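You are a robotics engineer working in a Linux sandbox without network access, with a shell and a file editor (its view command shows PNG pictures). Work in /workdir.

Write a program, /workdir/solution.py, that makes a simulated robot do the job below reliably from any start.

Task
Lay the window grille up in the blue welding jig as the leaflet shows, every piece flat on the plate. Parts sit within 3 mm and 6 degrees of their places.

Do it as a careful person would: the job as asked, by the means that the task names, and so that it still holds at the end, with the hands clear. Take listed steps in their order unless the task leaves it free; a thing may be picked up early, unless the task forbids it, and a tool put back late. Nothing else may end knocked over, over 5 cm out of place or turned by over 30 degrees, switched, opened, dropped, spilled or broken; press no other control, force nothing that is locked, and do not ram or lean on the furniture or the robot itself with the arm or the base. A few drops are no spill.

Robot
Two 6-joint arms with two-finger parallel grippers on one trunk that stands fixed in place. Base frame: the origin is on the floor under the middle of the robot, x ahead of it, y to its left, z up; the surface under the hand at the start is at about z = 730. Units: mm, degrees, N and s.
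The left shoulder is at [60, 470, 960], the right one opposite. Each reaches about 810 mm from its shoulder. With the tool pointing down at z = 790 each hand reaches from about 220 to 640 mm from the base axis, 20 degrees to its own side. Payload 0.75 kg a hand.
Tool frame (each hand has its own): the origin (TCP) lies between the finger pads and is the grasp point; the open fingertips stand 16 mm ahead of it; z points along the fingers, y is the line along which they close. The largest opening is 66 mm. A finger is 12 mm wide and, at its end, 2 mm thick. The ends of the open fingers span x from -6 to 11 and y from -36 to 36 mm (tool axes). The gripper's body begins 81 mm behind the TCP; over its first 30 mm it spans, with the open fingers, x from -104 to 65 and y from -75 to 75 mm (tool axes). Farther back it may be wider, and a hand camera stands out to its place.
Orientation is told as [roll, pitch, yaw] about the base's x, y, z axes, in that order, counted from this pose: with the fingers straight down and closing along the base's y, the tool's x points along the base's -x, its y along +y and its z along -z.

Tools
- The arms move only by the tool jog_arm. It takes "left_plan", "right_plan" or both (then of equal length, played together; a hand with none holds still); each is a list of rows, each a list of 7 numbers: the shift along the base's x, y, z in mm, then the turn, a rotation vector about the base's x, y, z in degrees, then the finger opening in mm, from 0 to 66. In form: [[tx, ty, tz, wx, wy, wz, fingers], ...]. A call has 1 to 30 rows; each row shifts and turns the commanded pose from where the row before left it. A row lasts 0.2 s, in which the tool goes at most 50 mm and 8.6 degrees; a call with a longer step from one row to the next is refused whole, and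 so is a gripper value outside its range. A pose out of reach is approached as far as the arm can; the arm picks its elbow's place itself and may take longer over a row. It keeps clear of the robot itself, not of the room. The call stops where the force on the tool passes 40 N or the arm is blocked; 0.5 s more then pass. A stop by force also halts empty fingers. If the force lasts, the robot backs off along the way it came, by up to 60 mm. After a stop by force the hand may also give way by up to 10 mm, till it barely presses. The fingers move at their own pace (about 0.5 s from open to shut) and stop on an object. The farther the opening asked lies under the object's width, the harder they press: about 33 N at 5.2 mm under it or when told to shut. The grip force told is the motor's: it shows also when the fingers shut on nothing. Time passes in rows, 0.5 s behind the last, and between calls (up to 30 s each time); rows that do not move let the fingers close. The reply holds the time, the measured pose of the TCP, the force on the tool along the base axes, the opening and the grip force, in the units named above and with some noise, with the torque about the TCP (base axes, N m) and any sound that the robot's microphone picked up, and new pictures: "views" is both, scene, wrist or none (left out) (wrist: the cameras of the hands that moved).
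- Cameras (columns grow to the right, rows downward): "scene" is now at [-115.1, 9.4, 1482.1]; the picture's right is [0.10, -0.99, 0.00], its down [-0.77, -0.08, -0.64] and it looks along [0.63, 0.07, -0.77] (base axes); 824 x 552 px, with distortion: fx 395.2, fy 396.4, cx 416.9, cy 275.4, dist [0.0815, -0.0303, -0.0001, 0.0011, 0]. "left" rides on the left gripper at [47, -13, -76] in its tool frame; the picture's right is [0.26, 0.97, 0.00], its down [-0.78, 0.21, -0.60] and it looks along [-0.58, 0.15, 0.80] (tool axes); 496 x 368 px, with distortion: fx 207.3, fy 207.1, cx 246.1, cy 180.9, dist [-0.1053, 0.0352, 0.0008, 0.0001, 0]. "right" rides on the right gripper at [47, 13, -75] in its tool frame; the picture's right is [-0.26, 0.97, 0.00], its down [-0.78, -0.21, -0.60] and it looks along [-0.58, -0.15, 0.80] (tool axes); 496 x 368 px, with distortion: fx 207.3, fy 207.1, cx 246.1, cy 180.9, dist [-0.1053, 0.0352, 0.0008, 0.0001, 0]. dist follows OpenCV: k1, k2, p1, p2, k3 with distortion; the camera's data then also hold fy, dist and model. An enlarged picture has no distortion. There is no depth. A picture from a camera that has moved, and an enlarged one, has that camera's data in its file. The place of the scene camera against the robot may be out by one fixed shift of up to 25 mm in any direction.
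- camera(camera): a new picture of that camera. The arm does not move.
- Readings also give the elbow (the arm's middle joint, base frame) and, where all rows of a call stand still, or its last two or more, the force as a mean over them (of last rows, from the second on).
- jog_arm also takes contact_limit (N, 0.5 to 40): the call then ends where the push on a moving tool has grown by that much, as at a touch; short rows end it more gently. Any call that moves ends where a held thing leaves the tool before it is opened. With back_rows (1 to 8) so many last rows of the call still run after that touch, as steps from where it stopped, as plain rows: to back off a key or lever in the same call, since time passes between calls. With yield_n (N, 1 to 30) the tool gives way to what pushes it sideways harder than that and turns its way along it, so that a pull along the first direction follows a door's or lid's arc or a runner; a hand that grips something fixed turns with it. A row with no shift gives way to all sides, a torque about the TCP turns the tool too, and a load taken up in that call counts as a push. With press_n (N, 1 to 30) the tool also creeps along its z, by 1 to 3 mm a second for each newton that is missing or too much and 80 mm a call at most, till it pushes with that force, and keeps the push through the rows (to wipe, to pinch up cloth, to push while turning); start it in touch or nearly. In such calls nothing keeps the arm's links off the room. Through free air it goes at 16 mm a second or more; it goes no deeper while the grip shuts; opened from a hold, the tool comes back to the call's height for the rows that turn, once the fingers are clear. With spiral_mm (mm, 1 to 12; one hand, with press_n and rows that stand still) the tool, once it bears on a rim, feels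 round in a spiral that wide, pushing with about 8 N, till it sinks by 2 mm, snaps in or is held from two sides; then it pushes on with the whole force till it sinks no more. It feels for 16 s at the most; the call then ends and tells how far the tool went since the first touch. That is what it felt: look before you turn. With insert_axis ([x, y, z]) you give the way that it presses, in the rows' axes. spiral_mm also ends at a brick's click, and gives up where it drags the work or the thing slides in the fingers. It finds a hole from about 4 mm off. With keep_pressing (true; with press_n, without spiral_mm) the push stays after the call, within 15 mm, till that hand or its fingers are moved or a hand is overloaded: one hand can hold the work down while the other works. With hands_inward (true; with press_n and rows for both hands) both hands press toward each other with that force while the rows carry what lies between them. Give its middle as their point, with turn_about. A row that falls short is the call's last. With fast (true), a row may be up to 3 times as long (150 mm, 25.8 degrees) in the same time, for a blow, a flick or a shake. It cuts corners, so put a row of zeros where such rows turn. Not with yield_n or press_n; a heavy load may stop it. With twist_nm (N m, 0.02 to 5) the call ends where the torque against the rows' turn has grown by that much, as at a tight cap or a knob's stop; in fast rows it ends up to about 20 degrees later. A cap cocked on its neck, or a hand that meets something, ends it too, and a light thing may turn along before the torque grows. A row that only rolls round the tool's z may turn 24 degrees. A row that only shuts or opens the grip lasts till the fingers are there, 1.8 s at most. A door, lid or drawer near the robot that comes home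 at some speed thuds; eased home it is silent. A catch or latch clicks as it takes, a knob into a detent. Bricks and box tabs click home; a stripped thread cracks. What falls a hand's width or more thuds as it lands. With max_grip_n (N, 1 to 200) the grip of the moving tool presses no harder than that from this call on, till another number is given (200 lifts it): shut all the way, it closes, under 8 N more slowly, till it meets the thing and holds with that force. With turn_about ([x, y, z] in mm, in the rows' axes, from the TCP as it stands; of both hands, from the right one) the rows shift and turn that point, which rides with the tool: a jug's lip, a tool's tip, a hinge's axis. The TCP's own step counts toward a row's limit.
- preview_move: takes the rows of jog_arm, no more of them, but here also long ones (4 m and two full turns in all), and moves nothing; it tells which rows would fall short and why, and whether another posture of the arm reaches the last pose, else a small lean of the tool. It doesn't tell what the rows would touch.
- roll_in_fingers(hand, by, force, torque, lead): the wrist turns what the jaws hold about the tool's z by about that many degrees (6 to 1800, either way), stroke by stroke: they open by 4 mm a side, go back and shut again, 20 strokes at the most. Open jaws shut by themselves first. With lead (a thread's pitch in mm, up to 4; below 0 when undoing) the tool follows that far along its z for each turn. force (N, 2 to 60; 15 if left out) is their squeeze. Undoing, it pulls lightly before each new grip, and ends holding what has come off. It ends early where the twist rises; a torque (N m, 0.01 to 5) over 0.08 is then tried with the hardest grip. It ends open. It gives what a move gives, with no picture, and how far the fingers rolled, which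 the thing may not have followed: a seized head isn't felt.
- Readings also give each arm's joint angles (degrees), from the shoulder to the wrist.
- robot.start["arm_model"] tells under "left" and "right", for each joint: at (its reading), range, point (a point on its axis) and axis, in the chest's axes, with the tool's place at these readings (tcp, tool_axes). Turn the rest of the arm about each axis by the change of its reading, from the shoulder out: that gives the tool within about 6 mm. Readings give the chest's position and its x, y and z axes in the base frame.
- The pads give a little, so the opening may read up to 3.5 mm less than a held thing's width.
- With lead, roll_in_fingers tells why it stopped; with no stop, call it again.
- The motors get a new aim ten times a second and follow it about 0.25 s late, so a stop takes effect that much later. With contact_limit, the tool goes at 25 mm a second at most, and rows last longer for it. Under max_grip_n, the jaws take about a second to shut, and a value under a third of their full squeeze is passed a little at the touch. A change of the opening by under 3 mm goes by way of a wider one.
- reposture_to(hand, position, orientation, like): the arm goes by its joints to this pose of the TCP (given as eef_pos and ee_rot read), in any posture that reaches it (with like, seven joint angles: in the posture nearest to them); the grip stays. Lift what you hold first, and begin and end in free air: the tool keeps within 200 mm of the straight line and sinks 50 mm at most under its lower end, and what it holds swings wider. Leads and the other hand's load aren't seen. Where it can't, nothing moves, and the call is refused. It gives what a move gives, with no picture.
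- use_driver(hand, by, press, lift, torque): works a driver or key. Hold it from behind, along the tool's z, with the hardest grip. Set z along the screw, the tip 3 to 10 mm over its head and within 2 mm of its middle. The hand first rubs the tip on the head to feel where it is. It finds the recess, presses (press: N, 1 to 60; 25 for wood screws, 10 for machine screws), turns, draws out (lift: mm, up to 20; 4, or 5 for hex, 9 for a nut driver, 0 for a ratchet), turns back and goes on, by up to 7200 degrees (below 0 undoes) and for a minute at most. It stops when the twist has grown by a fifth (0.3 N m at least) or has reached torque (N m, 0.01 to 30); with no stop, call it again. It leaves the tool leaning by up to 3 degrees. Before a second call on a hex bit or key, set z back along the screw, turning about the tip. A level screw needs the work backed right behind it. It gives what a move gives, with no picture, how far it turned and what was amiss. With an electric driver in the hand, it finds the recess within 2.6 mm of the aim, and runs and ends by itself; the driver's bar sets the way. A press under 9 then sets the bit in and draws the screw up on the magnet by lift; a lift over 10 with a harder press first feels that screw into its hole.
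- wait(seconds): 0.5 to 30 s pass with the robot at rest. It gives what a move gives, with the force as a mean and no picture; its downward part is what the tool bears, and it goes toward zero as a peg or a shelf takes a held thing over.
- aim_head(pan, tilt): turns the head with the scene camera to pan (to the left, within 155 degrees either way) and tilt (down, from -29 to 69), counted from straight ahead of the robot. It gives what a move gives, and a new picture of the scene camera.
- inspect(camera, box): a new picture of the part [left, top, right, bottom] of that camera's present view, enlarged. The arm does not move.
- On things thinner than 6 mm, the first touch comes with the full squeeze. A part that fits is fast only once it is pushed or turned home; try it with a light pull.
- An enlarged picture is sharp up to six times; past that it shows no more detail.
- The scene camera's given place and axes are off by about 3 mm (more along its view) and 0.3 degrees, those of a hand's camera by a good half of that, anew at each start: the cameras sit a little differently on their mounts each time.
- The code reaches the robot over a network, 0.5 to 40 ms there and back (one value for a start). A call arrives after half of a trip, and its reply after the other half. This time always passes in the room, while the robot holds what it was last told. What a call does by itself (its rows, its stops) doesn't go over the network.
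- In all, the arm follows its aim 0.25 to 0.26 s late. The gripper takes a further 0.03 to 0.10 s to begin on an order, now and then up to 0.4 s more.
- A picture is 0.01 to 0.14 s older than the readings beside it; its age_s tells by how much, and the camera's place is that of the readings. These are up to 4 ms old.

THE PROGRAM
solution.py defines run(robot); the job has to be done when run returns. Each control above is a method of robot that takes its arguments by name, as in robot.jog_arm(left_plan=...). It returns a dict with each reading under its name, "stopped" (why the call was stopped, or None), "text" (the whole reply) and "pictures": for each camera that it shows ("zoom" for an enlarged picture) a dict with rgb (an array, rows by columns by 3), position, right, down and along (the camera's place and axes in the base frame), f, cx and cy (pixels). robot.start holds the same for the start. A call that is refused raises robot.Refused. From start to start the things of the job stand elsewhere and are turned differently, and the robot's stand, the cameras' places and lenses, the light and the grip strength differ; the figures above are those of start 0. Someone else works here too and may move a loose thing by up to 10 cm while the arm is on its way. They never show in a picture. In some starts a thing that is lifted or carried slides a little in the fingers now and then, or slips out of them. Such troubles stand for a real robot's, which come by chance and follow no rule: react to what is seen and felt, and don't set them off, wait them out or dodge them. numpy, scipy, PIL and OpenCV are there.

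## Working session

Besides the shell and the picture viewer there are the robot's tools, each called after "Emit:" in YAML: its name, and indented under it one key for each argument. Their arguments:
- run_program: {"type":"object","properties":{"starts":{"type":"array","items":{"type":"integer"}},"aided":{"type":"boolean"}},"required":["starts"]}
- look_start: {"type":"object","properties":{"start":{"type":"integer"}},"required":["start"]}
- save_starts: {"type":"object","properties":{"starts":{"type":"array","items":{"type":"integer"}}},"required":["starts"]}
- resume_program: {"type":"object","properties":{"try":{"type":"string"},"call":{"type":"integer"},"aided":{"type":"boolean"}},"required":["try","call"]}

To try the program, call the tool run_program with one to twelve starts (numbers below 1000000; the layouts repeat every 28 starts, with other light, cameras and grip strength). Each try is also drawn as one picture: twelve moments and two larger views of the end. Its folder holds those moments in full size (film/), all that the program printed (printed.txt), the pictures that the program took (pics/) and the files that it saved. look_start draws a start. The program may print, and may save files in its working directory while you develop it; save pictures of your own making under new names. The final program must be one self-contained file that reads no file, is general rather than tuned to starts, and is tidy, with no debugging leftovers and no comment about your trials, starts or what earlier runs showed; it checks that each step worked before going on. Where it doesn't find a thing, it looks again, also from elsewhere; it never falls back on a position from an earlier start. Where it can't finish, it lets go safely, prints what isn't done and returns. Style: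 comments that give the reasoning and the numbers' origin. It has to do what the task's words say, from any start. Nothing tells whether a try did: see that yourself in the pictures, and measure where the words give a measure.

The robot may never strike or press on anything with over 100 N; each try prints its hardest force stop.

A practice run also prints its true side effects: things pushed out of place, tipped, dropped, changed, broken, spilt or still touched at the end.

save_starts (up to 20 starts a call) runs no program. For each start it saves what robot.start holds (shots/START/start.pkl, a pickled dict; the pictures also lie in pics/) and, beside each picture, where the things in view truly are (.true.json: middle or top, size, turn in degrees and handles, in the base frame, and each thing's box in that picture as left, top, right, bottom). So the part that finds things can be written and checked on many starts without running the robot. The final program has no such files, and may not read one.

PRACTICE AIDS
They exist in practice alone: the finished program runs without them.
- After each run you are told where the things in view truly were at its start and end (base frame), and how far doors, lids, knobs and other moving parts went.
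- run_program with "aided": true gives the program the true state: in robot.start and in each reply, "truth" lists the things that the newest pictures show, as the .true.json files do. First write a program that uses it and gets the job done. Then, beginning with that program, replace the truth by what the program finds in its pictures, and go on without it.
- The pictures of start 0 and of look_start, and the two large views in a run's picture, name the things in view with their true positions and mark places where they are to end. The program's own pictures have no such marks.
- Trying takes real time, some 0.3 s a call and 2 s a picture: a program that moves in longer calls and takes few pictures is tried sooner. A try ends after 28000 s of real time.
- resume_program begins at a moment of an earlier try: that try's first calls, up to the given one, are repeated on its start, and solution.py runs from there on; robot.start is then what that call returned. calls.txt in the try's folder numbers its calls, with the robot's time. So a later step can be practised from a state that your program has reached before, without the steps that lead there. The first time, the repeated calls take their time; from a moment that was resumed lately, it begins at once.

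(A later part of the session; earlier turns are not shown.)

```bash
cd /workdir; cat src/60_job.py
```

```text
# ----------------------------------------------------------------------------------------------
# The job.
# ----------------------------------------------------------------------------------------------

PARKING = {side: shift(300, np.sign(shoulder[1]) * 520, 1050) @ DOWN for side, shoulder in SHOULDERS.items()}
RELAY = 6.0                              # what it costs to put a part down on the way and take it up again
# How far a part may lie from where it should in the hand: along, across and up, in mm and degrees.
HELD, LOOSELY_HELD = (1.5, 0.8, 1.5, 2, 3, 1), (2, 2, 2, 8, 5, 3)
ON_BOARD = spread((1, 1, 0.01), (0.01, 0.01, 0.25))      # doubt of the jig between two looks
IN_SLOT = spread((1, 1, 0.2), (0.2, 0.2, 1.5))           # doubt of a part that lies in its slot
JIG_BOX = corners((-145, 145), (-125, 125), (-SLAB, 50))


def footprint(points, margin):
    """The outline from above of some points, widened by a margin."""
    return cv2.convexHull((points[:, None, :2] + ellipse(margin, margin, 12)).reshape(-1, 2).astype(np.float32))


def meets(outline, kind, pose):
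    return cv2.intersectConvexConvex(outline, footprint(carry(pose, kind.shape.points), 0.1))[0] > 0


class Job:
    def __init__(self, robot):
        self.robot, self.parts = robot, []
        self.doubtful = []                   # parts that the last survey had to find anew
        self.arms = [Arm(robot, side) for side in SHOULDERS]
        self.head = self.jig = self.board = self.home = None
        self.checked = False                 # whether the whole bench was looked at since the last move

    # ---- What is known

    @property
    def safe_z(self):
        """The top of a filled jig, and 30 mm for the sag of an arm on its way."""
        return self.jig[2, 3] + 50

    def lying(self):
        return [part for part in self.parts if all(arm.part is not part for arm in self.arms)]

    def ground(self, but=None):
        return Ground(self.jig, self.board, [part for part in self.lying() if part is not but])

    def things(self, but=None):
        """The jig and the parts that lie about, for what they hide."""
        return placed(JIG, self.jig) + [(part.kind.shape, part.pose) for part in self.lying() if part is not but]

    def on_jig(self, part):
        local = carry(inv(self.jig), part.pose[:3, 3])
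        return abs(local[0]) < 145 and abs(local[1]) < 125 and local[2] > 5

    def empty_slots(self):
        return [slot for slot in SLOTS if not any(slot.holds(self.jig, part) for part in self.lying())]

    def loose_parts(self):
        return [part for part in self.lying() if not any(slot.holds(self.jig, part) for slot in SLOTS)]

    def jig_body(self):
        """The jig with all that lies in it, in its own frame."""
        return JIG + [(part.kind.shape, inv(self.jig) @ part.pose) for part in self.lying() if self.on_jig(part)]

    def jig_is_at(self, pose):
        for part in [part for part in self.lying() if self.on_jig(part)]:
            part.pose = pose @ inv(self.jig) @ part.pose
        self.jig = pose

    # ---- Looking

    def park(self, but=None):
        """Takes the arms out of each other's way and out of the scene camera's view."""
        for arm in self.arms:
            if arm is not but and norm(gap(arm.reading, PARKING[arm.side])[:3]) > 40:
                arm.travel(arm.truly(joints(arm.side, PARKING[arm.side])), self.safe_z + 10)

    def find_bench(self):
        for arm in self.arms:
            arm.take_command(PARKING[arm.side])
        for pan, tilt_down in ((0, 50), (0, 44), (8, 54), (-8, 47)):
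            self.head = Head(self.robot, pan, tilt_down)
            view = self.head.survey()
            bench = find_bench(view, TABLE_Z)
            if bench is not None:
                self.jig, self.board = bench
                self.head.pose, self.home = view.pose, self.jig
                return view
        raise Trouble("the jig is nowhere to be seen")

    def calibrate(self, arm):
        """Shows an arm the jig from postures as unlike each other as can be, well above everything."""
        count, to_side = 3000, np.sign(SHOULDERS[arm.side][1])
        places = RANDOM.uniform((330, 0, 110), (600, 380, 190), (count, 3)) * (1, to_side, 1) + (0, 0, self.jig[2, 3])
        tools = flat_poses(*places.T, RANDOM.uniform(-180, 180, count)) @ DOWN
        tools[:, :3, :3] = (Rotation.from_rotvec(RANDOM.uniform(-25, 25, (count, 3)), degrees=True).as_matrix()
                            @ tools[:, :3, :3])
        sight = carry(inv(tools @ arm.mount), self.jig[None, :3, 3])[:, 0]
        q = arm.solve(tools)
        good = (unit(sight) @ unit(np.array([0, -0.25, 1])) > 0.9) & (norm(sight, axis=1) < 380) & (leeway(q) > 10)
        tools, q = tools[good], q[good] * (3, 3, 2, 1.5, 1.5, 0.7)
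        self.park(but=arm)
        learnt = 0
        for _ in range(3):
            chosen = [RANDOM.integers(len(q))]
            while len(chosen) < 6:
                chosen.append(np.argmax(norm(q[:, None] - q[chosen], axis=2).min(1)))
            shots = []
            for i in sorted(chosen, key=lambda i: q[i, 5]):
                arm.travel(tools[i], self.safe_z + 30)
                shots.append((arm.picture(), arm.q))
            arm.fit_mount([picture for picture, _ in shots])
            learnt += sum(arm.learn(arm.view(*shot), JIG, self.jig) is not None for shot in shots)
            if learnt >= 5:
                arm.calibrated = True
                return
        raise Trouble("the %s hand's camera does not find the jig" % arm.side)

    def missing(self):
        return {kind: kind.count - sum(part.kind is kind for part in self.parts) for kind in KINDS}

    def survey(self, view=None):
        """Looks at the whole bench: checks what is known and searches for what is missing or doubtful."""
        self.park()
        wide, self.checked = view or self.head.survey(), True
        self.refind_jig(wide)
        close = self.head.look(carry(self.jig, JIG_BOX), [])
        loose, self.doubtful, fits = self.loose_parts(), [], {}
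        for part in self.parts:
            view = wide if part in loose else close
            view.cover = self.things(but=part)
            fit = fits[part] = Fit(part.kind.body, part.pose, spread((1.5, 1.5, 0.3), (0.1, 0.1, 1.5)), [view])
            # A part in its place is half hidden, and the hand's camera has measured it better.
            if not part.sure or fit.support < (0.6 if part in loose else 0.4) or norm(gap(part.pose, fit.pose)[:2]) > 3:
                self.doubtful.append(part)
            elif part in loose:
                part.pose = fit.pose
        self.parts = [part for part in self.parts if part not in self.doubtful]
        # What slips over the jig may fall into a slot, where a search would easily pass it over.
        close.cover = self.things()
        for slot in self.empty_slots():
            fit = Fit(slot.kind.body, self.jig @ slot.place, IN_SLOT, [close])
            if fit.support > 0.6 and self.adopt([(slot.kind, fit)], {slot.kind: 1}) and self.missing()[slot.kind] < 0:
                self.parts.remove(min((part for part in self.parts if part in loose and part.kind is slot.kind),
                                      key=lambda part: fits[part].support))
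        wide.cover, close.cover = [], []
        wide.mute_bare()
        # First the bench round the jig. What is still missing then may lie on the jig, on another part or on its edge.
        self.search(wide, 5, [(part.kind, fits[part]) for part in self.doubtful])
        self.search(wide, 5)
        self.search(close)
        self.search(wide, on_edge=True)

    def adopt(self, options, wanted):
        """Takes the best sightings for parts. What has been tried four times in vain is likely no part at all."""
        taken = self.parts + [part for part in self.doubtful if part.failures > 3]
        found = [Part(kind, pose) for kind, pose in chosen(options, wanted, [(part.kind, part.pose) for part in taken])]
        for part in found:
            part.failures = max([0] + [old.failures for old in self.doubtful
                                       if overlap(part.kind, part.pose, old.kind, old.pose)])
        self.parts += found
        return found

    def search(self, view, margin=-200, options=(), on_edge=False):
        """Searches a view for the missing parts, leaving out the jig and a margin round it."""
        wanted, ground, cover = self.missing(), self.ground(), view.cover
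        if not any(wanted.values()):
            return

        def region(pixels):
            spots = view.at_height(pixels, self.jig[2, 3])
            off_jig = (abs(carry(inv(self.jig), spots))[:, :2] > (145 + margin, 125 + margin)).any(1)
            return off_jig & (abs(spots[:, :2] - (560, self.board[1, 3])) < (340, 595)).all(1)

        for body, pose in [(BOARD, self.board), (JIG, self.jig)] + [(part.kind.body, part.pose) for part in self.parts]:
            view.mute(body, pose)
        view.cover, options = cover + self.things(), list(options)
        for kind in [kind for kind in KINDS if wanted[kind]]:
            rolls = [0] + [90, -90] * kind.is_mitred + ([45, -45] if kind.is_tube else [90]) * on_edge
            options += [(kind, fit) for fit in sightings(view, kind, ground, region, rolls)]
        view.cover = cover
        self.adopt(options, wanted)

    def search_by_hand(self, kind):
        """Looks for a missing part from elsewhere: with the hands' cameras, from 230 mm over the bench."""
        self.checked = False
        for arm in self.arms:
            self.park(but=arm)
            for x, y in ((330, 60), (330, 330), (480, 480), (520, 300), (480, 100)):
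                if self.missing()[kind]:
                    spot = shift(x, y * np.sign(SHOULDERS[arm.side][1]), self.jig[2, 3] + 210)
                    arm.travel(spot @ turn(y=-30) @ DOWN, self.safe_z)
                    view = arm.look()
                    view.mute_bare()
                    self.search(view, on_edge=True)
        if self.missing()[kind]:
            raise Trouble("a %s is nowhere to be seen" % kind.name)

    def refind_jig(self, view):
        body = self.jig_body()
        fit = Fit(body, self.jig, ON_BOARD, [view])
        if fit.support < 0.55:
            fit = max([fit] + [Fit(body, self.jig, k * ON_BOARD, [view]) for k in (5, 12)], key=worth)
        rough = rough_jig(view, self.jig[2, 3]) if fit.support < 0.5 else None
        if rough is not None:
            # It has been moved far. Which end is which follows from the smaller turn.
            yaw = heading(self.jig) + (heading(rough) - heading(self.jig) + 45) % 90 - 45
            fit = max([Fit(body, shift(*rough[:2, 3], self.jig[2, 3]) @ turn(z=angle), 8 * ON_BOARD, [view])
                       for angle in (yaw, heading(self.jig))], key=worth)
        if fit.support < 0.5:
            raise Trouble("the jig is not where it was")
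        self.jig_is_at(fit.pose)

    def look_at_jig(self, arm, step_aside=False):
        """A view from the hand and one from the scene camera, and the jig as the arm sees it.

        The scene camera is set by the jig too, so that all of this agrees with the arm's own errors.
        """
        hand = arm.look()
        load = [] if arm.part is None else placed(arm.part.kind.body, arm.pose @ inv(arm.grasp))
        if step_aside:
            self.park()
        scene = self.head.look(carry(self.jig, JIG_BOX), arm.body() + load)
        self.refind_jig(scene)
        hand.cover += load
        jig = arm.learn(hand, self.jig_body(), self.jig)
        jig = self.jig if jig is None else jig
        scene.pose = jig @ inv(self.jig) @ scene.pose
        hand.cover = placed(finger_body(arm.width), arm.truly(hand.q)) + placed(self.jig_body(), jig)
        scene.cover = arm.body() + placed(self.jig_body(), jig)
        return jig, [hand, scene]

    def measure_grasp(self, arm, views, doubts):
        """Where the part truly lies in the hand; it may have turned as the fingers shut, or slid since."""
        tool = arm.pose
        guess, fits = tool @ inv(arm.grasp), []
        level = turn(z=heading(tool @ turn(z=90)) - 90)             # y is across the fingers and z up
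        level = level @ turn(x=np.degrees(np.arcsin(tool[2, 1])))
        for wider in (1, 2.5, 5):
            doubt = spread(np.multiply(doubts[:3], (wider, 1, wider)), wider * np.array(doubts[3:]), level)
            fits.append(Fit(arm.part.kind.body, guess, about_point(doubt, carry(tool, TIP), guess), views))
            fit = max(fits, key=worth)
            if fit.support > 0.65:
                break
        if fit.support < 0.5:
            raise Trouble("the %s does not show in the hand" % arm.part.kind.name)
        arm.part.pose = arm.part.kind.upright(fit.pose)
        arm.grasp = inv(arm.part.pose) @ tool

    # ---- Taking up and putting down

    def pick(self, arm, part, number, tool):
        grasps, grasp = GRASPS[part.kind], inv(part.pose) @ tool
        self.park(but=arm)
        arm.opening = round(float(grasps.openings[number]), 1)
        arm.travel(shift(z=32) @ tool, self.safe_z)
        # Someone may have moved the part meanwhile. The hand's camera sees little of a tube's ends.
        others = self.things(but=part)
        if part.kind.is_tube:
            scene = self.head.look(carry(part.pose, part.kind.shape.points * (1.3, 1, 1)), arm.body() + others)
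            near, far = (Fit(part.kind.body, part.pose, spread((along, 3, 1), (0.3, 0.3, 1.5), part.frame), [scene])
                         for along in (3, 20))
            if near.support < max(0.5, far.support - 0.08):
                raise Trouble("the %s is not where it was" % part.kind.name)
            part.pose = near.pose
        hand = arm.look()
        hand.cover += others
        doubt = spread((1, 3, 2), (1, 1, 1.5), part.frame) if part.kind.is_tube else spread((3, 3, 2), (2, 2, 4))
        fit = Fit(part.kind.body, part.pose, doubt, [hand])
        if fit.support < (0.4 if part.kind.is_tube else 0.5):
            raise Trouble("the %s is not under the hand" % part.kind.name)
        tool = fit.pose @ grasp
        arm.home_in(tool, 20)
        # A rolled hand is pressed on the floor, so that its lower finger stays down while it shuts.
        arm.sink(shift(z=-8 * grasps.rolled[number]) @ tool)
        miss = tool[:3, :3].T @ arm.miss(tool)[:3]
        if arm.miss(tool)[2] < -4:
            raise Trouble("the fingers do not get down beside the %s" % part.kind.name)
        arm.fingers(0)
        if not -5 < arm.width - grasps.widths[number] < 9:
            raise Trouble("the fingers missed the %s" % part.kind.name)
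        # Shutting centres the part between the fingers.
        arm.part, arm.grasp = part, grasp @ inv(grasps.poses[number]) @ grasps.shut[number] @ shift(-miss[0], 0, -miss[2])
        arm.rise(self.safe_z)
        self.measure_grasp(arm, [arm.look()], HELD if grasps.plain[number] else LOOSELY_HELD)

    def release(self, arm, room):
< truncated lines 287-354 >
..., way = np.unravel_index(np.argmin(costs), costs.shape)
            options.append((costs[spin, way], slot, slot.ways[way] @ slot.kind.spins[spin]))
        return min(options, key=lambda option: option[0])

    def in_hand(self, arm):
        """Looks anew. Gives the jig as the arm sees it, and the held part's pose in the jig's frame."""
        jig, views = self.look_at_jig(arm)
        self.measure_grasp(arm, views, (2, 0.7, 1, 1, 2, 0.7))
        return jig, inv(jig) @ arm.part.pose

    def lead_in(self, arm, slot, way):
        """Leads the held part along its way and tells whether it has got in between its neighbours."""
        kind = slot.kind
        lift = 38 - carry(way[0], kind.shape.points)[:, 2].min() if kind.is_tube else 22
        arm.travel(self.jig @ shift(z=lift) @ way[0] @ arm.grasp, self.safe_z)
        jig, _ = self.in_hand(arm)
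        tools = jig @ way @ arm.grasp
        arm.home_in(tools[0], lift - 13)
        arm.sink(tools[0])
        if kind is BAR:
            # Pins have next to no chamfer, so a bar is set right once more just over them.
            arm.slide(*tools[1:-1], pace=3)
            along = (jig @ slot.place)[:3, 0]
            last = shift(*-along * (along @ arm.miss(tools[-1])[:3])) @ tools[-1]
            arm.home_in(last, 9.5)
            arm.slide(last, pace=3)
        else:
            arm.slide(*tools[1:], pace=3)
        for tries_left in (3, 2, 1, 0):
            jig, local = self.in_hand(arm)
            inside, lack = slot.misfit(np.eye(4), local)[2] < slot.depth, gap(local, way[-1])
            astray = slot.free * (slot.free @ lack[:3])
            if inside and norm(astray) < 1 or not tries_left:
                return inside
            if inside:
                lack = np.r_[astray, 0, 0, 0]
            elif arm.pressing() < 2:
                lack[3:5] = 0                # nothing holds it up: the arm has stuck short
            else:
                # It has sat down on something. Slid over its place, it drops in as it passes.
                lack = np.r_[lack[:2] + 1.5 * unit(lack[:2]), 0, 0, 0, lack[5]]
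            arm.slide(jig @ nudged(local, lack) @ arm.grasp, pace=2)

    def lay(self, arm, slot, way):
        part = arm.part
        for _ in range(3):
            if self.lead_in(arm, slot, way):
                break
        else:
            raise Trouble("the %s does not go into its place" % part.kind.name)
        self.release(arm, 12 if part.kind.is_tube else 7)
        arm.rise(self.jig[2, 3] + 42)
        self.judge(arm, part, slot)

    def judge(self, arm, part, slot):
        """Measures a part that should lie in a slot, with the hand over it."""
        self.parts.remove(part)
        try:
            jig, views = self.look_at_jig(arm, step_aside=part.kind.is_tube)      # the hand hides much of a tube
        finally:
            self.parts.append(part)
        place = jig @ slot.place
        fits = [Fit(part.kind.body, place, IN_SLOT, views),
                Fit(part.kind.body, shift(z=5) @ place, spread((3, 3, 5), 3 if part.kind.is_tube else 6), views)]
        fit = fits[1] if fits[1].support > fits[0].support + 0.06 else fits[0]
        part.pose = part.kind.upright(self.jig @ inv(jig) @ fit.pose)
        if fit.support < 0.5:
            raise Trouble("the %s does not show in the jig" % part.kind.name)
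        part.sure = part.judged = True
        if slot.holds(self.jig, part):
            part.failures = 0

    def look_closer(self, part, slot):
        """Takes a hand over a slot in which only the scene camera has seen a part so far."""
        tools = np.array([shift(*carry(self.jig, slot.place[:3, 3] + (0, 0, 40))) @ turn(z=yaw) @ turn(y=-lean) @ DOWN
                          @ shift(*-TIP) for lean in (0, 15, 30, 45) for yaw in range(0, 360, 30)])
        costs = np.array([strain(arm.solve(tools)) + np.arange(len(tools)) // 12 for arm in self.arms])
        side, best = np.unravel_index(np.argmin(costs), costs.shape)
        arm = self.arms[side]
        part.failures, part.sure = part.failures + 1, False
        self.park(but=arm)
        arm.opening = OPEN
        arm.travel(tools[best], self.safe_z)
        self.judge(arm, part, slot)

    # ---- One part's next move

    def transfer(self, arm, part, number, tool, slots, jig, keep_free):
        """Takes a part up and lays it in one of the slots, or else puts it down nearer to them."""
        self.pick(arm, part, number, tool)
        if GRASPS[part.kind].plain[number] and not part.on_side and not keep_free:
            cost, slot, way = self.best_way(arm, slots)
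            if cost < RELAY + 2:
                self.lay(arm, slot, way)
                return
        self.put_down(arm, slots, jig, keep_free)
        self.survey()

    def rake(self, arm, part, opening, start, end):
        self.park(but=arm)
        arm.opening = opening
        arm.travel(shift(z=25) @ start, self.safe_z)
        arm.home_in(start, 15)
        arm.sink(start)
        arm.slide(end)
        part.pose = end @ inv(start) @ part.pose
        arm.rise(self.safe_z)
        self.survey()

    def advance(self, parts, jig, keep_free=(), make_room=True):
        """Moves the part that is easiest to get into its slot with the jig there: into the slot, or nearer
        to it. If outlines are to be kept free, it is only put down outside them."""
        ground, options, kind = self.ground(), [], parts[0].kind
        slots = [slot for slot in self.empty_slots() if slot.kind is kind]
        for arm in self.arms:
            onward = self.onward_costs(arm, kind, [] if keep_free else slots, jig)
            for part in parts:
                # To be set on its edge, a tube must not be held deep.
                later = RELAY + 5 * (GRASPS[kind].depths > 10) if part.on_side else onward
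                cost, *grasp = best_pick(arm, part, ground, later + (np.inf if part.on_edge else 0))
                options.append((cost, part, partial(self.transfer, arm, part, *grasp, slots, jig, keep_free)))
                if cost > RELAY + 3:
                    cost, *rake = best_rake(arm, part, ground, self.ground(but=part))
                    options.append((cost, part, partial(self.rake, arm, part, *rake)))
        cost, part, move = min(options, key=lambda option: option[0] + 3 * option[1].failures)
        if np.isfinite(cost):
            part.failures, part.sure, part.judged, self.checked = part.failures + 1, False, False, False
            move()
            return
        # Its nearest neighbour may be what is in the way.
        outlines = [footprint(carry(part.pose, kind.shape.points), margin) for margin in (5, 20, 50, 90)]
        near = [other for outline in outlines for other in self.loose_parts()
                if other is not part and meets(outline, other.kind, other.pose)]
        if not (make_room and near):
            raise Trouble("no hand can get at a %s" % kind.name)
        self.advance(near[:1], jig, [*keep_free, outlines[-1], footprint(carry(self.jig, PLATE.points), 20)], False)

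    # ---- Moving the jig

    def work_pose(self):
        """Square before the robot, with the far tube's place at x = 515, the most that the arms reach."""
        yaw = 90 * round(heading(self.jig) / 90)
        return shift(515 - (90 if yaw % 180 else 108), np.clip(self.jig[1, 3], -12, 12), self.jig[2, 3]) @ turn(z=yaw)

    def in_the_way(self, goal):
        """The parts that the jig would run into, or come too near for the fingers; and the room it needs."""
        there = carry(goal, PLATE.points)
        swept = np.r_[there, carry(self.jig, PLATE.points)]
        outlines = [footprint(swept, 3), footprint(there, 16)]
        parts = [part for part in self.lying()
                 if not self.on_jig(part) and any(meets(outline, part.kind, part.pose) for outline in outlines)]
        return parts, [footprint(swept, 12), footprint(there, 26)]

    def block_grasp(self, arm, goal):
        """The tool's pose on the jig, in the jig's frame: astride the nearest block on the arm's side.

        The block is held by its ends and the hand leans outward, which keeps clear of a tube behind it.
        """
        to_side = np.sign(SHOULDERS[arm.side][1])
        places = [self.jig @ place for place in BLOCK_PLACES]
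        block = min((place for place in places if abs(place[0, 0]) > 0.7), key=lambda p: p[0, 3] - to_side * p[1, 3])
        block = inv(self.jig) @ block @ turn(z=-90 * to_side * np.sign(block[0, 0]))
        grasps = np.array([block @ shift(-1.5, 0, 1.5 + 5 * np.sin(np.radians(lean))) @ turn(y=-lean) @ DOWN @ shift(*-TIP)
                           for lean in range(22, 46, 2)])
        costs = strain(arm.solve(self.jig @ grasps)) + strain(arm.solve(goal @ grasps)) + 0.15 * np.arange(len(grasps))
        if not np.isfinite(costs.min()):
            raise Trouble("the %s hand does not reach the jig" % arm.side)
        return grasps[np.argmin(costs)]

    def move_jig(self, goal):
        """Both hands slide the jig over the board."""
        grasps, self.checked = {arm: self.block_grasp(arm, goal) for arm in self.arms}, False
        for arm, grasp in grasps.items():
            arm.opening = 50.0
            arm.travel(shift(z=40) @ self.jig @ grasp, self.safe_z)
            jig = arm.learn(arm.look(), self.jig_body(), self.jig)
            if jig is None:
                raise Trouble("the hand's camera does not show the jig")
            arm.home_in(jig @ grasp, 26)
            arm.sink(jig @ grasp)
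            grasps[arm] = inv(self.jig) @ arm.pose
        for arm in self.arms:
            arm.fingers(0)
            if abs(arm.width - 35) > 4:
                raise Trouble("the fingers missed the jig's block")
        # The soft arms fall behind by the jig's drag, so they go on till it is there.
        for _ in range(4):
            way = gap(self.jig, goal)
            if norm(way[:2]) < 4 and abs(way[5]) < 1.5:
                break
            count = int(norm(way[:2]) / 7) + 2
            poses = scattered(self.jig, np.outer(np.arange(1, count + 1) / count, way))
            play({arm: arm.rows(arm.solve(poses @ grasp)) for arm, grasp in grasps.items()})
            was, now = (np.array([carry(pose, TIP) for pose in hands])[:, :2]
                        for hands in ([self.jig @ grasp for grasp in grasps.values()], [arm.pose for arm in grasps]))
            swing = np.angle(complex(*(now[0] - now[1])) / complex(*(was[0] - was[1])), deg=True)
            self.jig_is_at(shift(*now.mean(0)) @ turn(z=swing) @ shift(*-was.mean(0)) @ self.jig)
        play({arm: arm.rows(np.tile(arm.q, (3, 1)), afresh=True) for arm in self.arms})        # lets the strain go
        for arm in self.arms:
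            arm.fingers(50)
        for arm in self.arms:
            arm.rise(self.safe_z)

    # ---- The whole

    def bring_jig(self, goal):
        """One step toward having the jig at a pose. Tells whether it was there already."""
        way = gap(self.jig, goal)
        if norm(way[:2]) < 12 and abs(way[5]) < 4:
            return True
        parts, room = self.in_the_way(goal)
        if parts:
            self.advance(parts[:1], goal, room)
        elif not self.checked:
            self.survey()
        else:
            self.move_jig(goal)
            self.survey()
        return False

    def step(self):
        """Does the next thing that is needed. Tells whether the job was done already."""
        if self.jig is None:
            self.survey(self.find_bench())
        for arm in self.arms:
            if not arm.calibrated:
                self.calibrate(arm)
        for slot, part in itertools.product(SLOTS, self.parts):
            if slot.holds(self.jig, part) and not part.judged:
                self.look_closer(part, slot)
                return False
        slots = self.empty_slots()
        if not slots:
            if self.checked:
                return self.bring_jig(self.home)
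            self.survey()
        elif self.bring_jig(self.work_pose()):
            parts = [part for part in self.loose_parts() if part.kind is slots[0].kind]
            strays = [part for part in self.loose_parts() if self.on_jig(part)]
            if len(strays) > 1 or strays and strays[0] not in parts:
                self.advance([max(strays, key=lambda part: part.pose[2, 3])], self.jig,
                             [footprint(carry(self.jig, PLATE.points), 20)])
            elif parts:
                self.advance(strays or parts, self.jig)
            else:
                self.search_by_hand(slots[0].kind)
        return False

    def let_go(self, arm):
        """Leaves an arm empty and above everything, whatever it was about."""
        if arm.part is None and arm.opening == 0:
            arm.fingers(min(arm.width + 12, OPEN))
        arm.rise(self.safe_z)
        if arm.astray:
            arm.take_command(shift(z=20) @ arm.reading)
        if arm.part is not None and arm.width < 4:
            # Shut fingers may yet hold a ring's thin wall.
            try:
                self.measure_grasp(arm, [arm.look()], LOOSELY_HELD)
            except Trouble:
                arm.part = None
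        if arm.part is not None:
            self.put_down(arm, [], self.jig, [footprint(carry(self.jig, PLATE.points), 20)])

    def work(self):
        """Takes step after step. After trouble it lets go, looks at the bench and goes on from there.

        Clearing the jig's way and relaying a part take a dozen steps at the most, so after 25 steps
        with no part laid there is little hope.
        """
        tidy, most_laid, idle = True, 0, 0
        while idle < 25:
            try:
                if not tidy and self.jig is not None:
                    for arm in self.arms:
                        self.let_go(arm)
                    self.survey()
                tidy = True
                if self.step():
                    print("The grille is laid up.")
                    return
            except (Trouble, self.robot.Refused) as trouble:
                print("Trouble:", trouble)
                tidy = False
            laid = sum(part.judged and part not in self.loose_parts() for part in self.parts)
            most_laid, idle = max(most_laid, laid), 0 if laid > most_laid else idle + 1
        self.give_up()

    def give_up(self):
        """Lets go, takes the hands clear and tells what is left to do."""
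        if self.jig is None:
            print("Not done: nothing is laid, as the jig was not found.")
            return
        for action in [lambda arm=arm: self.let_go(arm) for arm in self.arms * 2] + [self.park]:
            try:
                action()
            except (Trouble, self.robot.Refused) as trouble:
                print("Trouble:", trouble)
        left = ["a %s is not in its place" % slot.kind.name for slot in self.empty_slots()]
        print("Not done:", "; ".join(left or ["the jig is filled, but not back where it stood"]))


def run(robot):
    Job(robot).work()
```

```bash
cd /workdir; sed -n 283,358p src/60_job.py; cat dev/tail.py
```

```text
        arm.rise(self.safe_z)
        self.measure_grasp(arm, [arm.look()], HELD if grasps.plain[number] else LOOSELY_HELD)

    def release(self, arm, room):
        """Opens the hand by so much more than the pads give."""
        arm.fingers(min(arm.width + 2 + room, OPEN))
        arm.part.pose = arm.pose @ inv(arm.grasp)
        arm.part = None

    def put_down(self, arm, slots, jig, keep_free):
        """Lays the part, right way up, on a free spot from which it can best go on to one of these slots."""
        part, kind, ground = arm.part, arm.part.kind, self.ground()
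        for outline in keep_free:
            ground.paint(outline[:, 0], self.jig[2, 3] + 5)
        spots, costs = free_spots(kind, ground, self.board, self.jig, 1500)
        on_side = kind.is_mitred and abs(arm.grasp[2, 1]) > 0.7
        holds = tipped_over(kind, arm.grasp) if on_side else arm.grasp[None]
        room = 6 if on_side else 12
        opening = arm.width + 2 + room
        # A part that is held so deep that the fingers would touch down first has to drop the rest.
        holds = shift(z=max(-8.5 - Ground.blades(holds, opening)[..., 2].min(), 0)) @ holds
        tools = spots @ holds[RANDOM.integers(len(holds), size=len(spots))]
        # From a tube on its edge the hand is drawn out level, so that the upper finger pulls it over.
        aways = tools.copy()
        aways[:, :2, 3] -= 22 * on_side * unit(tools[:, :2, 2])
        costs += np.maximum(strain(arm.solve(tools)), strain(arm.solve(aways))) + abs(arm.solve(tools) - arm.q).max(1) / 150
        costs[~(ground.admits(tools, opening) & ground.admits(aways, opening))] = np.inf
        good = np.flatnonzero(np.isfinite(costs))
        if len(good) == 0:
            raise Trouble("there is no room to put the %s down" % kind.name)
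        # If no arm can go straight on from a spot, the one nearer the middle is the better.
        onward, grasps = 2 * RELAY + norm(spots[good, :2, 3] - (380, 0), axis=1) / 40, GRASPS[kind]
        for other in self.arms:
            later = self.onward_costs(other, kind, slots, jig)
            for i in np.flatnonzero(later < RELAY):
                picks = spots[good, None] @ (kind.spins[::3 if kind.is_round else 1] @ grasps.poses[i])
                onward = np.minimum(onward, strain(other.solve(picks)).min(1) + grasps.costs[i] + later[i])
        best = good[np.argmin(costs[good] + onward)]
        arm.travel(shift(z=22) @ tools[best], self.safe_z)
        # It may have slid on the way. Its lowest point decides how far the hand can come down.
        held = tools[best] @ inv(arm.grasp)
        self.measure_grasp(arm, [arm.look()], HELD)
        slid = [carry(pose, kind.shape.points)[:, 2].min() for pose in (held, tools[best] @ inv(arm.grasp))]
        # Its edge has to bear on the floor before it is let go, or it would slide off the finger backward.
        arm.sink(shift(z=np.clip(slid[0] - slid[1] - 1.5, 0, 10) - 5 * on_side) @ tools[best])
        self.release(arm, room)
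        part.pose = spots[best]
        if on_side:
            arm.slide(shift(*gap(tools[best], aways[best])[:2], -2) @ arm.pose, pace=3)
        arm.rise(self.safe_z)

    def onward_costs(self, arm, kind, slots, jig):
        """For each grasp, what it costs to get the part from this hand into one of the slots."""
        grasps = GRASPS[kind]
        ground = Ground(jig, self.board, [Part(part.kind, jig @ inv(self.jig) @ part.pose)
                                          for part in self.lying() if part not in self.loose_parts()])
        costs = np.full(len(grasps.poses), RELAY)
        for slot in slots:
            laying = laying_costs(arm, slot, jig, grasps.poses[grasps.plain], ground, self.head.pose[:3, 3], 1)
            costs[grasps.plain] = np.minimum(costs[grasps.plain], laying.min((0, 1)))
        return costs

    # ---- Laying a part in the jig

    def best_way(self, arm, slots):
        """The cheapest way into a slot for the part as the hand holds it: cost, slot, row of poses."""
        ground, options = self.ground(), []
        for slot in slots:
            costs = laying_costs(arm, slot, self.jig, arm.grasp[None], ground, self.head.pose[:3, 3], 3.5)[..., 0]
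            tools = self.jig @ slot.ways[:, 0] @ slot.kind.spins[:, None] @ arm.grasp
            costs += abs(arm.solve(tools) - arm.q).max(-1) / 300
            spin, way = np.unravel_index(np.argmin(costs), costs.shape)
            options.append((costs[spin, way], slot, slot.ways[way] @ slot.kind.spins[spin]))
        return min(options, key=lambda option: option[0])

    def in_hand(self, arm):


# ======== development only ========
import pickle, io, base64, time, traceback, sys
np.set_printoptions(suppress=True,precision=1,linewidth=220,floatmode='fixed',sign=' ')
class D: troubles=0; n=0; t=0; truth={}; f=None; fits=[]; job=None; pic=0; save=True; last=None
def log(*a):
    if D.f is None: D.f=open('dev.txt','w')
    print('[%d %.0fs]'%(D.n,D.t),*a,file=D.f,flush=True)
class Proxy:
    def __init__(s,r): s.r=r; s.start=r.start; s.Refused=r.Refused
    def __getattr__(s,name):
        f=getattr(s.r,name)
        def call(**k):
            r=f(**k); D.n+=1; D.t=r.get('time',D.t); D.last=r
            if r.get('stopped'): log('STOPPED',name,r['stopped'])
            if 'sound' in r or 'thud' in r.get('text',''): log('SOUND',[l for l in r['text'].split('\n') if 'sound' in l or 'thud' in l])
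            if r.get('truth'): D.truth=r['truth']
            return r
        return call
def short(k): return {'long mitred tube':'LONG','short mitred tube':'SHORT','square-cut tube':'BAR','brass square':'SQUARE','round hoop':'HOOP','brass oval':'OVAL'}[k.name]
def where(p): return '%s(%.0f,%.0f,%.0f y%.0f t%.0f)'%(short(p.kind),*p.pose[:3,3],heading(p.pose),tilt(p.pose))
_fit=Fit.__init__
def fit_init(s,*a,**k):
    _fit(s,*a,**k); D.fits.append(s); del D.fits[:-30]
Fit.__init__=fit_init
def snap(label,fit):
    log('   fit',label,'s',np.round(np.array(fit.supports)*100).astype(int),'seen %.0f'%fit.seen,'d',gap(fit.guess,fit.pose),'sd',np.sqrt(np.diag(fit.covariance)),'#%d'%D.pic)
    if not D.save: return
    ims=[]
    for v in fit.views:
        im=v.rgb[:,:,::-1].copy(); k=736/im.shape[0] if im.shape[1]<900 else 1; im=cv2.resize(im,None,fx=k,fy=k,interpolation=cv2.INTER_CUBIC)
        p,t=v.marks(fit.body,fit.pose,2.5)
        if len(p):
            for u in (v.pixels(carry(fit.pose,p))+.5)*k-.5: cv2.circle(im,(int(u[0]*8),int(u[1]*8)),9,(0,0,255),-1,cv2.LINE_AA,3)
        ims.append(im[:736] if len(fit.views)>1 else im)
    cv2.imwrite('f%03d.jpg'%D.pic,np.hstack(ims),[1,85])
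    if KEEP: pickle.dump([dict(rgb=v.rgb,f=v.f,cx=v.centre[0],cy=v.centre[1],pose=v.pose) for v in fit.views]+[fit.guess,fit.doubt,fit.pose],open('f%03d.pkl'%D.pic,'wb'))
    D.pic+=1
def wrap(cls,name,before=None,after=None):
    f=getattr(cls,name)
    def g(s,*a,**k):
        if before: before(s,*a,**k)
        r=f(s,*a,**k)
        if after: after(s,r,*a,**k)
        return r
    setattr(cls,name,g)
class Pk(pickle.Pickler):
    def persistent_id(s,o):
        if isinstance(o,Proxy): return 'robot'
        if isinstance(o,Kind): return 'k%d'%KINDS.index(o)
        if isinstance(o,Slot): return 's%d'%SLOTS.index(o)
        if isinstance(o,type) and o.__name__ in('Job','Arm','Part','Head'): return 'c'+o.__name__
def load(b,robot):
    class U(pickle.Unpickler):
        def persistent_load(s,i): return robot if i=='robot' else KINDS[int(i[1:])] if i[0]=='k' else SLOTS[int(i[1:])] if i[0]=='s' else globals()[i[1:]]
    return U(io.BytesIO(b)).load()
def checkpoint(job,*a,**k):
    with open('ck%d.pkl'%D.n,'wb') as f: Pk(f).dump(job)
    log('checkpoint')
_tr=Trouble.__init__
def tr_init(s,*a):
    _tr(s,*a); log('TROUBLE',*a)
    if D.fits: snap('last',D.fits[-1])
    D.troubles+=1
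    if D.troubles>MAX_TROUBLES: raise KeyboardInterrupt
Trouble.__init__=tr_init
def best_recent(body):
    fs=[]
    for f in D.fits[::-1]:
        if f.body is not body or f.views is not D.fits[-1].views: break
        fs.append(f)
    return fs
_play=play
def play(plans):
    _play(plans)
    with open('lag.txt','a') as f:
        for a in plans: print(D.n,sys._getframe(1).f_code.co_name,a.side,0 if a.part is None else 1,*np.round(np.r_[a.q,joints(a.side,a.command)-a.q,a.slack,D.last[a.side+'_wrist_force']],2),file=f)
wrap(Job,'advance',before=checkpoint)
wrap(Job,'survey',after=lambda j,r,*a:log('survey jig',numbers(j.jig),len(j.parts),' '.join(where(p) for p in j.loose_parts()),'empty',len(j.empty_slots())))
wrap(Job,'calibrate',after=lambda j,r,a:log('calibrated',a.side,a.errors,gap(a.told_mount,a.mount)[:3]))
def pick_before(j,a,p,n,t):
    g=GRASPS[p.kind]; R=g.poses[n]
    log('PICK',a.side,where(p),'roll %.0f lean %.0f w%d open %.0f tip'%(np.degrees(np.arcsin(R[2,1])),np.degrees(np.arctan2(R[2,0],-R[2,2])),g.widths[n],g.openings[n]),carry(R,TIP),'q',a.solve(t))
wrap(Job,'pick',before=pick_before)
def home_before(a,goal,low):
    if a.part is None: snap('before grasp',D.fits[-1])
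    D.goal=goal
wrap(Arm,'home_in',before=home_before)
wrap(Arm,'slide',after=lambda a,r,*g,**k:log('   slide',len(g),'miss',a.miss(g[-1]),'F',np.array(D.last[a.side+'_wrist_force']),'w',a.width) if VERBOSE else None)
wrap(Arm,'travel',after=lambda a,r,g,z:log('   travel miss',a.miss(g)) if VERBOSE else None)
wrap(Arm,'fingers',after=lambda a,r,o:log('   fingers',o,'->',a.width,'grip',D.last[a.side+'_grip_force']))
def mg_after(j,r,a,views,d):
    snap('grasp',max(best_recent(a.part.kind.body),key=worth)); log('   tip in part',carry(a.grasp,TIP),'roll %.1f lean %.1f'%(np.degrees(np.arcsin(a.grasp[2,1])),np.degrees(np.arctan2(a.grasp[2,0],-a.grasp[2,2]))))
wrap(Job,'measure_grasp',after=mg_after)
wrap(Job,"look_at_jig",after=lambda j,r,a,**k:log('   jig: hand s%.2f seen %.0f'%(D.fits[-1].support,D.fits[-1].seen),'arm-world',gap(j.jig,r[0]),'jig',numbers(j.jig)[[0,1,5]]))
def lay_before(j,a,slot,way): D.part=a.part; log('LAY',a.side,short(slot.kind),slot.place[:2,3],'side',unit(way[1,:2,3]-slot.place[:2,3]),'q',a.solve(j.jig@way[0]@a.grasp))
def lay_after(j,r,a,slot,way):
    for f in best_recent(slot.kind.body)[::-1]: snap('laid',f)
    log('RESULT',short(slot.kind),'ok' if slot.holds(j.jig,D.part) else 'BAD',np.array(slot.misfit(j.jig,D.part.pose)),(inv(j.jig)@D.part.pose)[:3,3]-slot.place[:3,3])
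    if not slot.holds(j.jig,D.part) and STOP_ON_BAD: raise KeyboardInterrupt
wrap(Job,'lay',before=lay_before,after=lay_after)
wrap(Job,'look_closer',before=lambda j,p,s:log('CLOSER',where(p)),after=lambda j,r,p,s:(snap('closer',max(best_recent(s.kind.body),key=worth)),log('RESULT closer',short(s.kind),'ok' if s.holds(j.jig,p) else 'BAD',np.array(s.misfit(j.jig,p.pose)))))
def sv_before(j,*a): D.slotfits=[]
def sv_after(j,r,*a): log('   slots',np.round(np.array(D.slotfits)*100).astype(int))
_fi2=Fit.__init__
def fit_init2(s,body,guess,doubt,views,**k):
    _fi2(s,body,guess,doubt,views,**k)
    if doubt is IN_SLOT and len(views)==1: D.slotfits.append(s.support)
Fit.__init__=fit_init2
wrap(Job,'survey',before=sv_before,after=sv_after)
wrap(Job,'in_hand',after=lambda j,r,a:log('   in hand: off',gap(D.way[-1],r[1]),'top %.1f'%(carry(r[1],a.part.kind.shape.points)[:,2].max()-20)))
wrap(Job,'lead_in',before=lambda j,a,s,w:setattr(D,'way',w),after=lambda j,r,*a:log('LEAD',r))
def pd_before(j,a,*r): D.part=a.part; log('PUTTING',a.side,'roll %.0f'%np.degrees(np.arcsin(a.grasp[2,1])))
wrap(Job,'put_down',before=pd_before,after=lambda j,r,*a:log('PUT',where(D.part)))
wrap(Job,'move_jig',before=lambda j,g:(checkpoint(j),log('MOVE JIG',numbers(j.jig),numbers(g))),after=lambda j,r,g:log('moved',numbers(j.jig)))
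wrap(Job,'jig_is_at',after=lambda j,r,p:log('   jig at',numbers(p)) if j.arms[0].opening==0 and j.arms[1].opening==0 else None)
def run(robot):
    rb=Proxy(robot); t0=time.time()
    try:
        if STATE:
            job=load(base64.b64decode(STATE),rb); D.n=FROM; [p.__dict__.setdefault('judged',p not in job.loose_parts()) for p in job.parts]; [(a.__dict__.setdefault('extra',0),a.__dict__.setdefault('calibrated',True)) for a in job.arms]
        else: job=Job(rb)
        D.job=job
        ENTRY(job)
    except KeyboardInterrupt: print('stopped on bad')
    except Exception: log(traceback.format_exc()); print(traceback.format_exc()[-200:])
    print('calls',D.n,'time %.0f real %.0f'%(D.t,time.time()-t0))
MAX_TROUBLES=16; STATE=None; FROM=0; VERBOSE=True; KEEP=True; STOP_ON_BAD=False
ENTRY=lambda job: job.work()
```

```bash
cd /workdir; cat src/50_arm.py
```

```text
# ----------------------------------------------------------------------------------------------
# An arm. Its readings are some degrees off, so it learns its errors from pictures of the jig, and
# its joints stick, so its commands are given ahead of where it is to go.
# ----------------------------------------------------------------------------------------------

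class Trouble(Exception):
    """A step did not go as planned, and the bench has to be looked at again."""


# A joint comes to rest SAG + BAND short of its command when it was rising, and SAG - BAND when it
# was falling. Both were measured by moving each joint to and fro; the shoulder's grow with the
# reach and are given for half a metre.
SAG = np.array([0, -1.33, -0.52, -0.1, 0, 0.05])
BAND = np.array([0.28, 0.8, 0.42, 0.15, 0.15, 0.2])
# How large the errors may be: six joint zeros and the shoulder's flex for each metre of reach, in
# degrees, and the scene camera's shift against the robot in mm.
ERRORS = np.array([1.5, 1.5, 1.5, 2.5, 2.5, 2.5, 2.0, 10, 10, 12])
HAND_BOX = [70, 0, 426, 264]             # the part of a hand's picture that lies round the fingertips
OPEN = 66.0


def reach_of(q):
    """How far out from the shoulder the wrist stands, in metres."""
    return (UPPER_ARM * np.sin(np.radians(q[..., 1])) + FOREARM * np.sin(np.radians(q[..., 1] + q[..., 2]))) / 1000


def friction(q):
    """SAG and BAND in a posture."""
    return np.array([SAG, BAND]) * [1, 2 * reach_of(q), 1, 1, 1, 1]


def about_point(doubt, point, pose):
    """A doubt whose turns are about this point, as the doubt of the pose."""
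    lever = np.eye(6)
    lever[:3, 3:] = np.radians(np.cross(np.eye(3), pose[:3, 3] - point)).T
    return lever @ doubt


class Arm:
    def __init__(self, robot, side):
        self.robot, self.side = robot, side
        self.errors, self.covariance = np.zeros(len(ERRORS)), np.diag(ERRORS ** 2)
        self.calibrated = False
        self.read(robot.start)
        self.told_mount = self.mount = inv(self.reading) @ given_pose(robot.start["pictures"][side])
        self.command, self.opening, self.slack, self.extra = None, OPEN, np.zeros(6), 0
        self.astray = True                   # whether the command is only roughly known, as after a stop
        self.part = self.grasp = None        # what the hand holds, and the tool's pose in that part's frame

    def read(self, reply):
        self.reading = shift(*reply[self.side + "_eef_pos"])
        angles = Rotation.from_euler("xyz", reply[self.side + "_ee_rot"], degrees=True)
        self.reading[:3, :3] = angles.as_matrix() @ DOWN[:3, :3]
        self.width, self.angles = reply[self.side + "_gripper_width"], list(reply[self.side + "_joint angles"])

    # ---- Where the arm is

    @property
    def q(self):
        return joints(self.side, self.reading)

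    @property
    def pose(self):
        return self.truly(self.q)

    @staticmethod
    def bent(q, errors):
        """How far the joints truly lie from the angles q that they read."""
        return errors[:6] + np.multiply.outer(reach_of(q) - 0.5, errors[6] * np.eye(6)[1])

    def truly(self, q, errors=None):
        """The tool's pose, in the scene camera's world, when the joints read q."""
        errors = self.errors if errors is None else errors
        return shift(*errors[7:]) @ forward(self.side, q + self.bent(q, errors))

    def solve(self, poses):
        """The reverse of truly()."""
        q = joints(self.side, shift(*-self.errors[7:]) @ poses)
        return np.where(q[..., 2:3] > 0, q - self.bent(q - self.errors[:6], self.errors), q)

    def body(self):
        """Forearm and hand, for what they hide."""
        q = self.q
        upper = turn(z=q[0]) @ turn(y=q[1])
        elbow = shift(*(SHOULDERS[self.side] + self.errors[7:])) @ upper @ shift(z=UPPER_ARM) @ turn(y=q[2] - 90)
        return [(LINK, elbow)] + placed(finger_body(self.width) + [(PALM, np.eye(4))], self.pose)

    # ---- What its camera shows

    def picture(self):
        picture = self.robot.inspect(camera=self.side, box=HAND_BOX)["pictures"]["zoom"]
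        self.reading = given_pose(picture) @ inv(self.told_mount)          # the arm creeps while it waits
        return picture

    def view(self, picture, q):
        tool = self.truly(q)
        view = View(picture, tool @ self.mount, placed(finger_body(self.width), tool))
        view.q = q
        return view

    def look(self):
        picture = self.picture()
        return self.view(picture, self.q)

    def fit_mount(self, pictures):
        """The camera's place on the hand, which is told up to 3 mm wrong, from the open fingers.

        The fingers are what stays dark in all of several pictures.
        """
        grey = cv2.GaussianBlur(np.max([p["rgb"].mean(2) for p in pictures], 0), (0, 0), 0.7).astype(np.uint8)
        level = cv2.threshold(grey, 0, 255, cv2.THRESH_OTSU)[0]
        outline = np.dstack([100 + 100 * np.clip(2 * grey.astype(float) / level - 1.5, 0, 1)] * 3)
        view = View(dict(pictures[0], rgb=outline), self.told_mount)
        fit = Fit(finger_body(OPEN, BLADES), np.eye(4), spread(2, 0.03), [view])
        if fit.support > 0.45:
            self.mount = inv(fit.pose) @ self.told_mount

    def slopes(self, q, pose):
        """How each error moves the pose at which the camera shows a thing."""
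        told = self.truly(q)
        return np.array([gap(pose, told @ inv(self.truly(q, self.errors + 0.01 * step)) @ pose)
                         for step in np.eye(len(ERRORS))]).T / 0.01

    def doubt(self, q, pose):
        """How far from its pose the camera may show a thing; 0.8 mm and 0.12 degrees cannot be learnt."""
        slopes, play = self.slopes(q, pose), about_point(spread(0.8, 0.12), self.truly(q)[:3, 3], pose)
        return np.linalg.cholesky(slopes @ self.covariance @ slopes.T + play @ play.T)

    def learn(self, view, body, pose):
        """Corrects the errors by a view of a body whose pose is known, as a Kalman filter does.

        Gives the body's pose as this arm now sees it, or None if the view does not show it.
        """
        doubt = self.doubt(view.q, pose)
        fit = Fit(body, pose, doubt, [view])
        for _ in range(12 if norm(doubt[:3]) > 8 else 1):
            if fit.support > 0.62:
                break
            other = Fit(body, nudged(pose, 0.8 * doubt @ RANDOM.normal(size=6)), 0.6 * doubt, [view])
            other = Fit(body, other.pose, 0.5 * doubt, [view], search=False)
            fit = max(fit, other, key=worth)
        if fit.support < 0.5 or fit.seen < 100:
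            return None
        before = doubt @ doubt.T
        gain = self.covariance @ self.slopes(view.q, pose).T @ inv(before)
        local = inv(view.pose) @ fit.pose
        self.errors = self.errors + gain @ gap(pose, fit.pose)
        self.covariance = self.covariance - gain @ (before - fit.covariance) @ gain.T
        moved = self.truly(view.q) @ self.mount @ inv(view.pose)
        view.pose, view.cover = moved @ view.pose, placed(view.cover, moved)
        return view.pose @ local

    # ---- How it moves

    def rows(self, path, afresh=False):
        """Rows that take the joints through a path of angles.

        A joint that turns back is first led across its band. Of the lag that friction does not explain,
        about half lasts from one short move to the next; after a touch or over a long way none: afresh.
        """
        last, rows = self.q, []
        lag = joints(self.side, self.command) - last
        sag, band = friction(last)
        if afresh:
            self.slack = np.clip(lag - sag, -band, band)
        self.extra = 0 if afresh else 0.4 * self.extra + 0.6 * (lag - sag - self.slack)
        for q in path:
            sag, band = friction(q)
            self.slack, last = np.clip(self.slack + 12 * (q - last), -band, band), q
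            step = gap(self.command, forward(self.side, q + sag + self.slack + self.extra))
            count = int(max(norm(step[:3]) / 48, norm(step[3:]) / 8.2)) + 1
            step = np.r_[(step[:3] / count).round(1), (step[3:] / count).round(2)]     # as the robot rounds them
            for _ in range(count):
                rows.append([*step.tolist(), self.opening])
                self.command = nudged(self.command, step)
        return rows

    def line(self, *goals, pace=6):
        """Joint angles along straight ways through poses, at pace mm or a third as many degrees a row."""
        poses = []
        for start, goal in zip((self.pose,) + goals, goals):
            way = gap(start, goal)
            count = int(max(norm(way[:3]), 3 * norm(way[3:])) / pace) + 1
            poses += [*scattered(start, np.outer(np.arange(1, count + 1) / count, way))] + [goal] * (len(goals) > 1)
        path = self.solve(np.array(poses))
        if leeway(path[-1]) < -8:
            raise Trouble("a pose is out of reach")
        return path

    def slide(self, *goals, pace=6):
        """A short, fine move. A shoulder that turns back loses its way by some millimetres, so where
        it would have to rise by a trifle it stays, and the other joints make up for it."""
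        path = self.line(*goals, pace=pace)
        rise = np.maximum.accumulate(np.r_[self.q[1], path[:, 1]])[1:] - path[:, 1]
        if self.slack[1] > 0 and 0 < rise.max() < 0.8:
            tip = self.truly(path[-1] + np.r_[np.zeros((1, 6)), 0.01 * np.eye(6)]) @ shift(*TIP)
            effects = np.array([gap(tip[0], pose) * [1, 1, 0.5, 1, 1, 2] for pose in tip[1:]]).T
            amends = np.linalg.lstsq(np.delete(effects, 1, 1), -effects[:, 1], rcond=None)[0]
            path += np.outer(rise, np.insert(amends, 1, 1))
        play({self: self.rows(path)})

    def miss(self, goal):
        """What the fingertips still lack to a pose."""
        return gap(self.pose @ shift(*TIP), goal @ shift(*TIP))

    def pressing(self):
        """How many mm deeper the command lies than friction explains; each is worth about a newton."""
        sag, band = friction(self.q)
        lag = joints(self.side, self.command) - self.q - sag
        return -self.miss(self.truly(self.q + lag - np.clip(lag, -band, band)))[2]

    def home_in(self, goal, lowest):
        """Comes over a pose exactly, in steps that each sink a little, down to lowest mm over it."""
        for _ in range(5):
            miss = self.miss(goal)
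            if norm(miss[:2]) < 0.7 and norm(miss[3:]) < 0.8:
                break
            self.slide(shift(z=max(-miss[2] - 3, lowest)) @ goal)

    def sink(self, goal):
        """Comes down on a pose. A long move ends some millimetres astray, so a short one follows it."""
        if self.miss(goal)[2] < -8:
            self.slide(shift(z=5) @ goal)
        self.slide(goal, pace=3)

    def lowest(self, poses):
        """The height of the lowest point of hand and load at each pose."""
        points = np.concatenate([carry(place, shape.points) for shape, place in finger_body(OPEN)] + [PALM.points])
        if self.part is not None:
            points = np.r_[points, carry(inv(self.grasp), self.part.kind.shape.points)]
        return carry(poses, points)[..., 2].min(-1)

    def over(self, pose, z):
        """The pose raised till nothing of hand and load lies below z."""
        return shift(z=max(z - self.lowest(pose), 0)) @ pose

    def rise(self, z):
        """Straight up. The shoulder's band is crossed first, or the elbow would dip the hand."""
        goal = self.over(self.pose, z)
        if goal[2, 3] > self.pose[2, 3] + 6:
            play({self: self.rows(np.r_[[self.q - 0.15 * np.eye(6)[1]], self.line(goal, pace=12)], afresh=True)})

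    def travel(self, goal, z):
        """Goes joint by joint to a pose, with hand and load above z till it comes down on it."""
        self.rise(z)
        top = self.over(shift(z=12) @ goal, z)
        start, end = self.q, self.solve(top)
        if leeway(end) < -8:
            raise Trouble("a pose is out of reach")
        # At 20 degrees a second, with a soft start and end, a load does not swing in the fingers.
        share = np.linspace(0, 1, int(abs(end - start).max() / 4) + 4)[1:]
        share = share - np.sin(2 * np.pi * share) / (4 * np.pi)
        poses = self.truly(start + np.outer(share, end - start))
        poses[:, 2, 3] += np.maximum(z - self.lowest(poses), 0)
        down = scattered(top, np.outer([0, 0.4, 0.7, 1, 1], gap(top, goal)))
        play({self: self.rows(self.solve(np.r_[poses, down]), afresh=True)})

    def fingers(self, opening):
        """Opens or shuts the hand in three steps, so that it does not flick a part away."""
        steps = np.linspace(np.clip(self.width, 0, OPEN), opening, 4)[1:].round(1)
        self.opening = float(steps[-1])
        play({self: [[0] * 6 + [float(step)] for step in steps]})

    def take_command(self, pose):
        """Goes to a pose as the robot reads it. That is the one way to know the command for sure."""
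        angles = Rotation.from_matrix(pose[:3, :3] @ DOWN[:3, :3].T).as_euler("xyz", degrees=True).round(1)
        self.command, self.astray = shift(*pose[:3, 3].round(1)), False
        self.command[:3, :3] = Rotation.from_euler("xyz", angles, degrees=True).as_matrix() @ DOWN[:3, :3]
        self.read(self.robot.reposture_to(hand=self.side, position=self.command[:3, 3].tolist(),
                                          orientation=angles.tolist(), like=self.angles))


def play(plans):
    """Runs the rows of one arm, or of both together."""
    length = max(map(len, plans.values()))
    plans = {arm: rows + [[0] * 6 + [arm.opening]] * (length - len(rows)) for arm, rows in plans.items()}
    for i in range(0, length, 30):
        reply = next(iter(plans)).robot.jog_arm(
            views="none", **{arm.side + "_plan": rows[i:i + 30] for arm, rows in plans.items()})
        for arm in plans:
            arm.read(reply)
        if reply["stopped"] or "out of reach" in reply["text"]:
            for arm in plans:
                arm.command, arm.astray = forward(arm.side, arm.q + friction(arm.q)[0]), True
            raise Trouble("the arm was stopped: " + str(reply["stopped"] or "out of reach"))
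```

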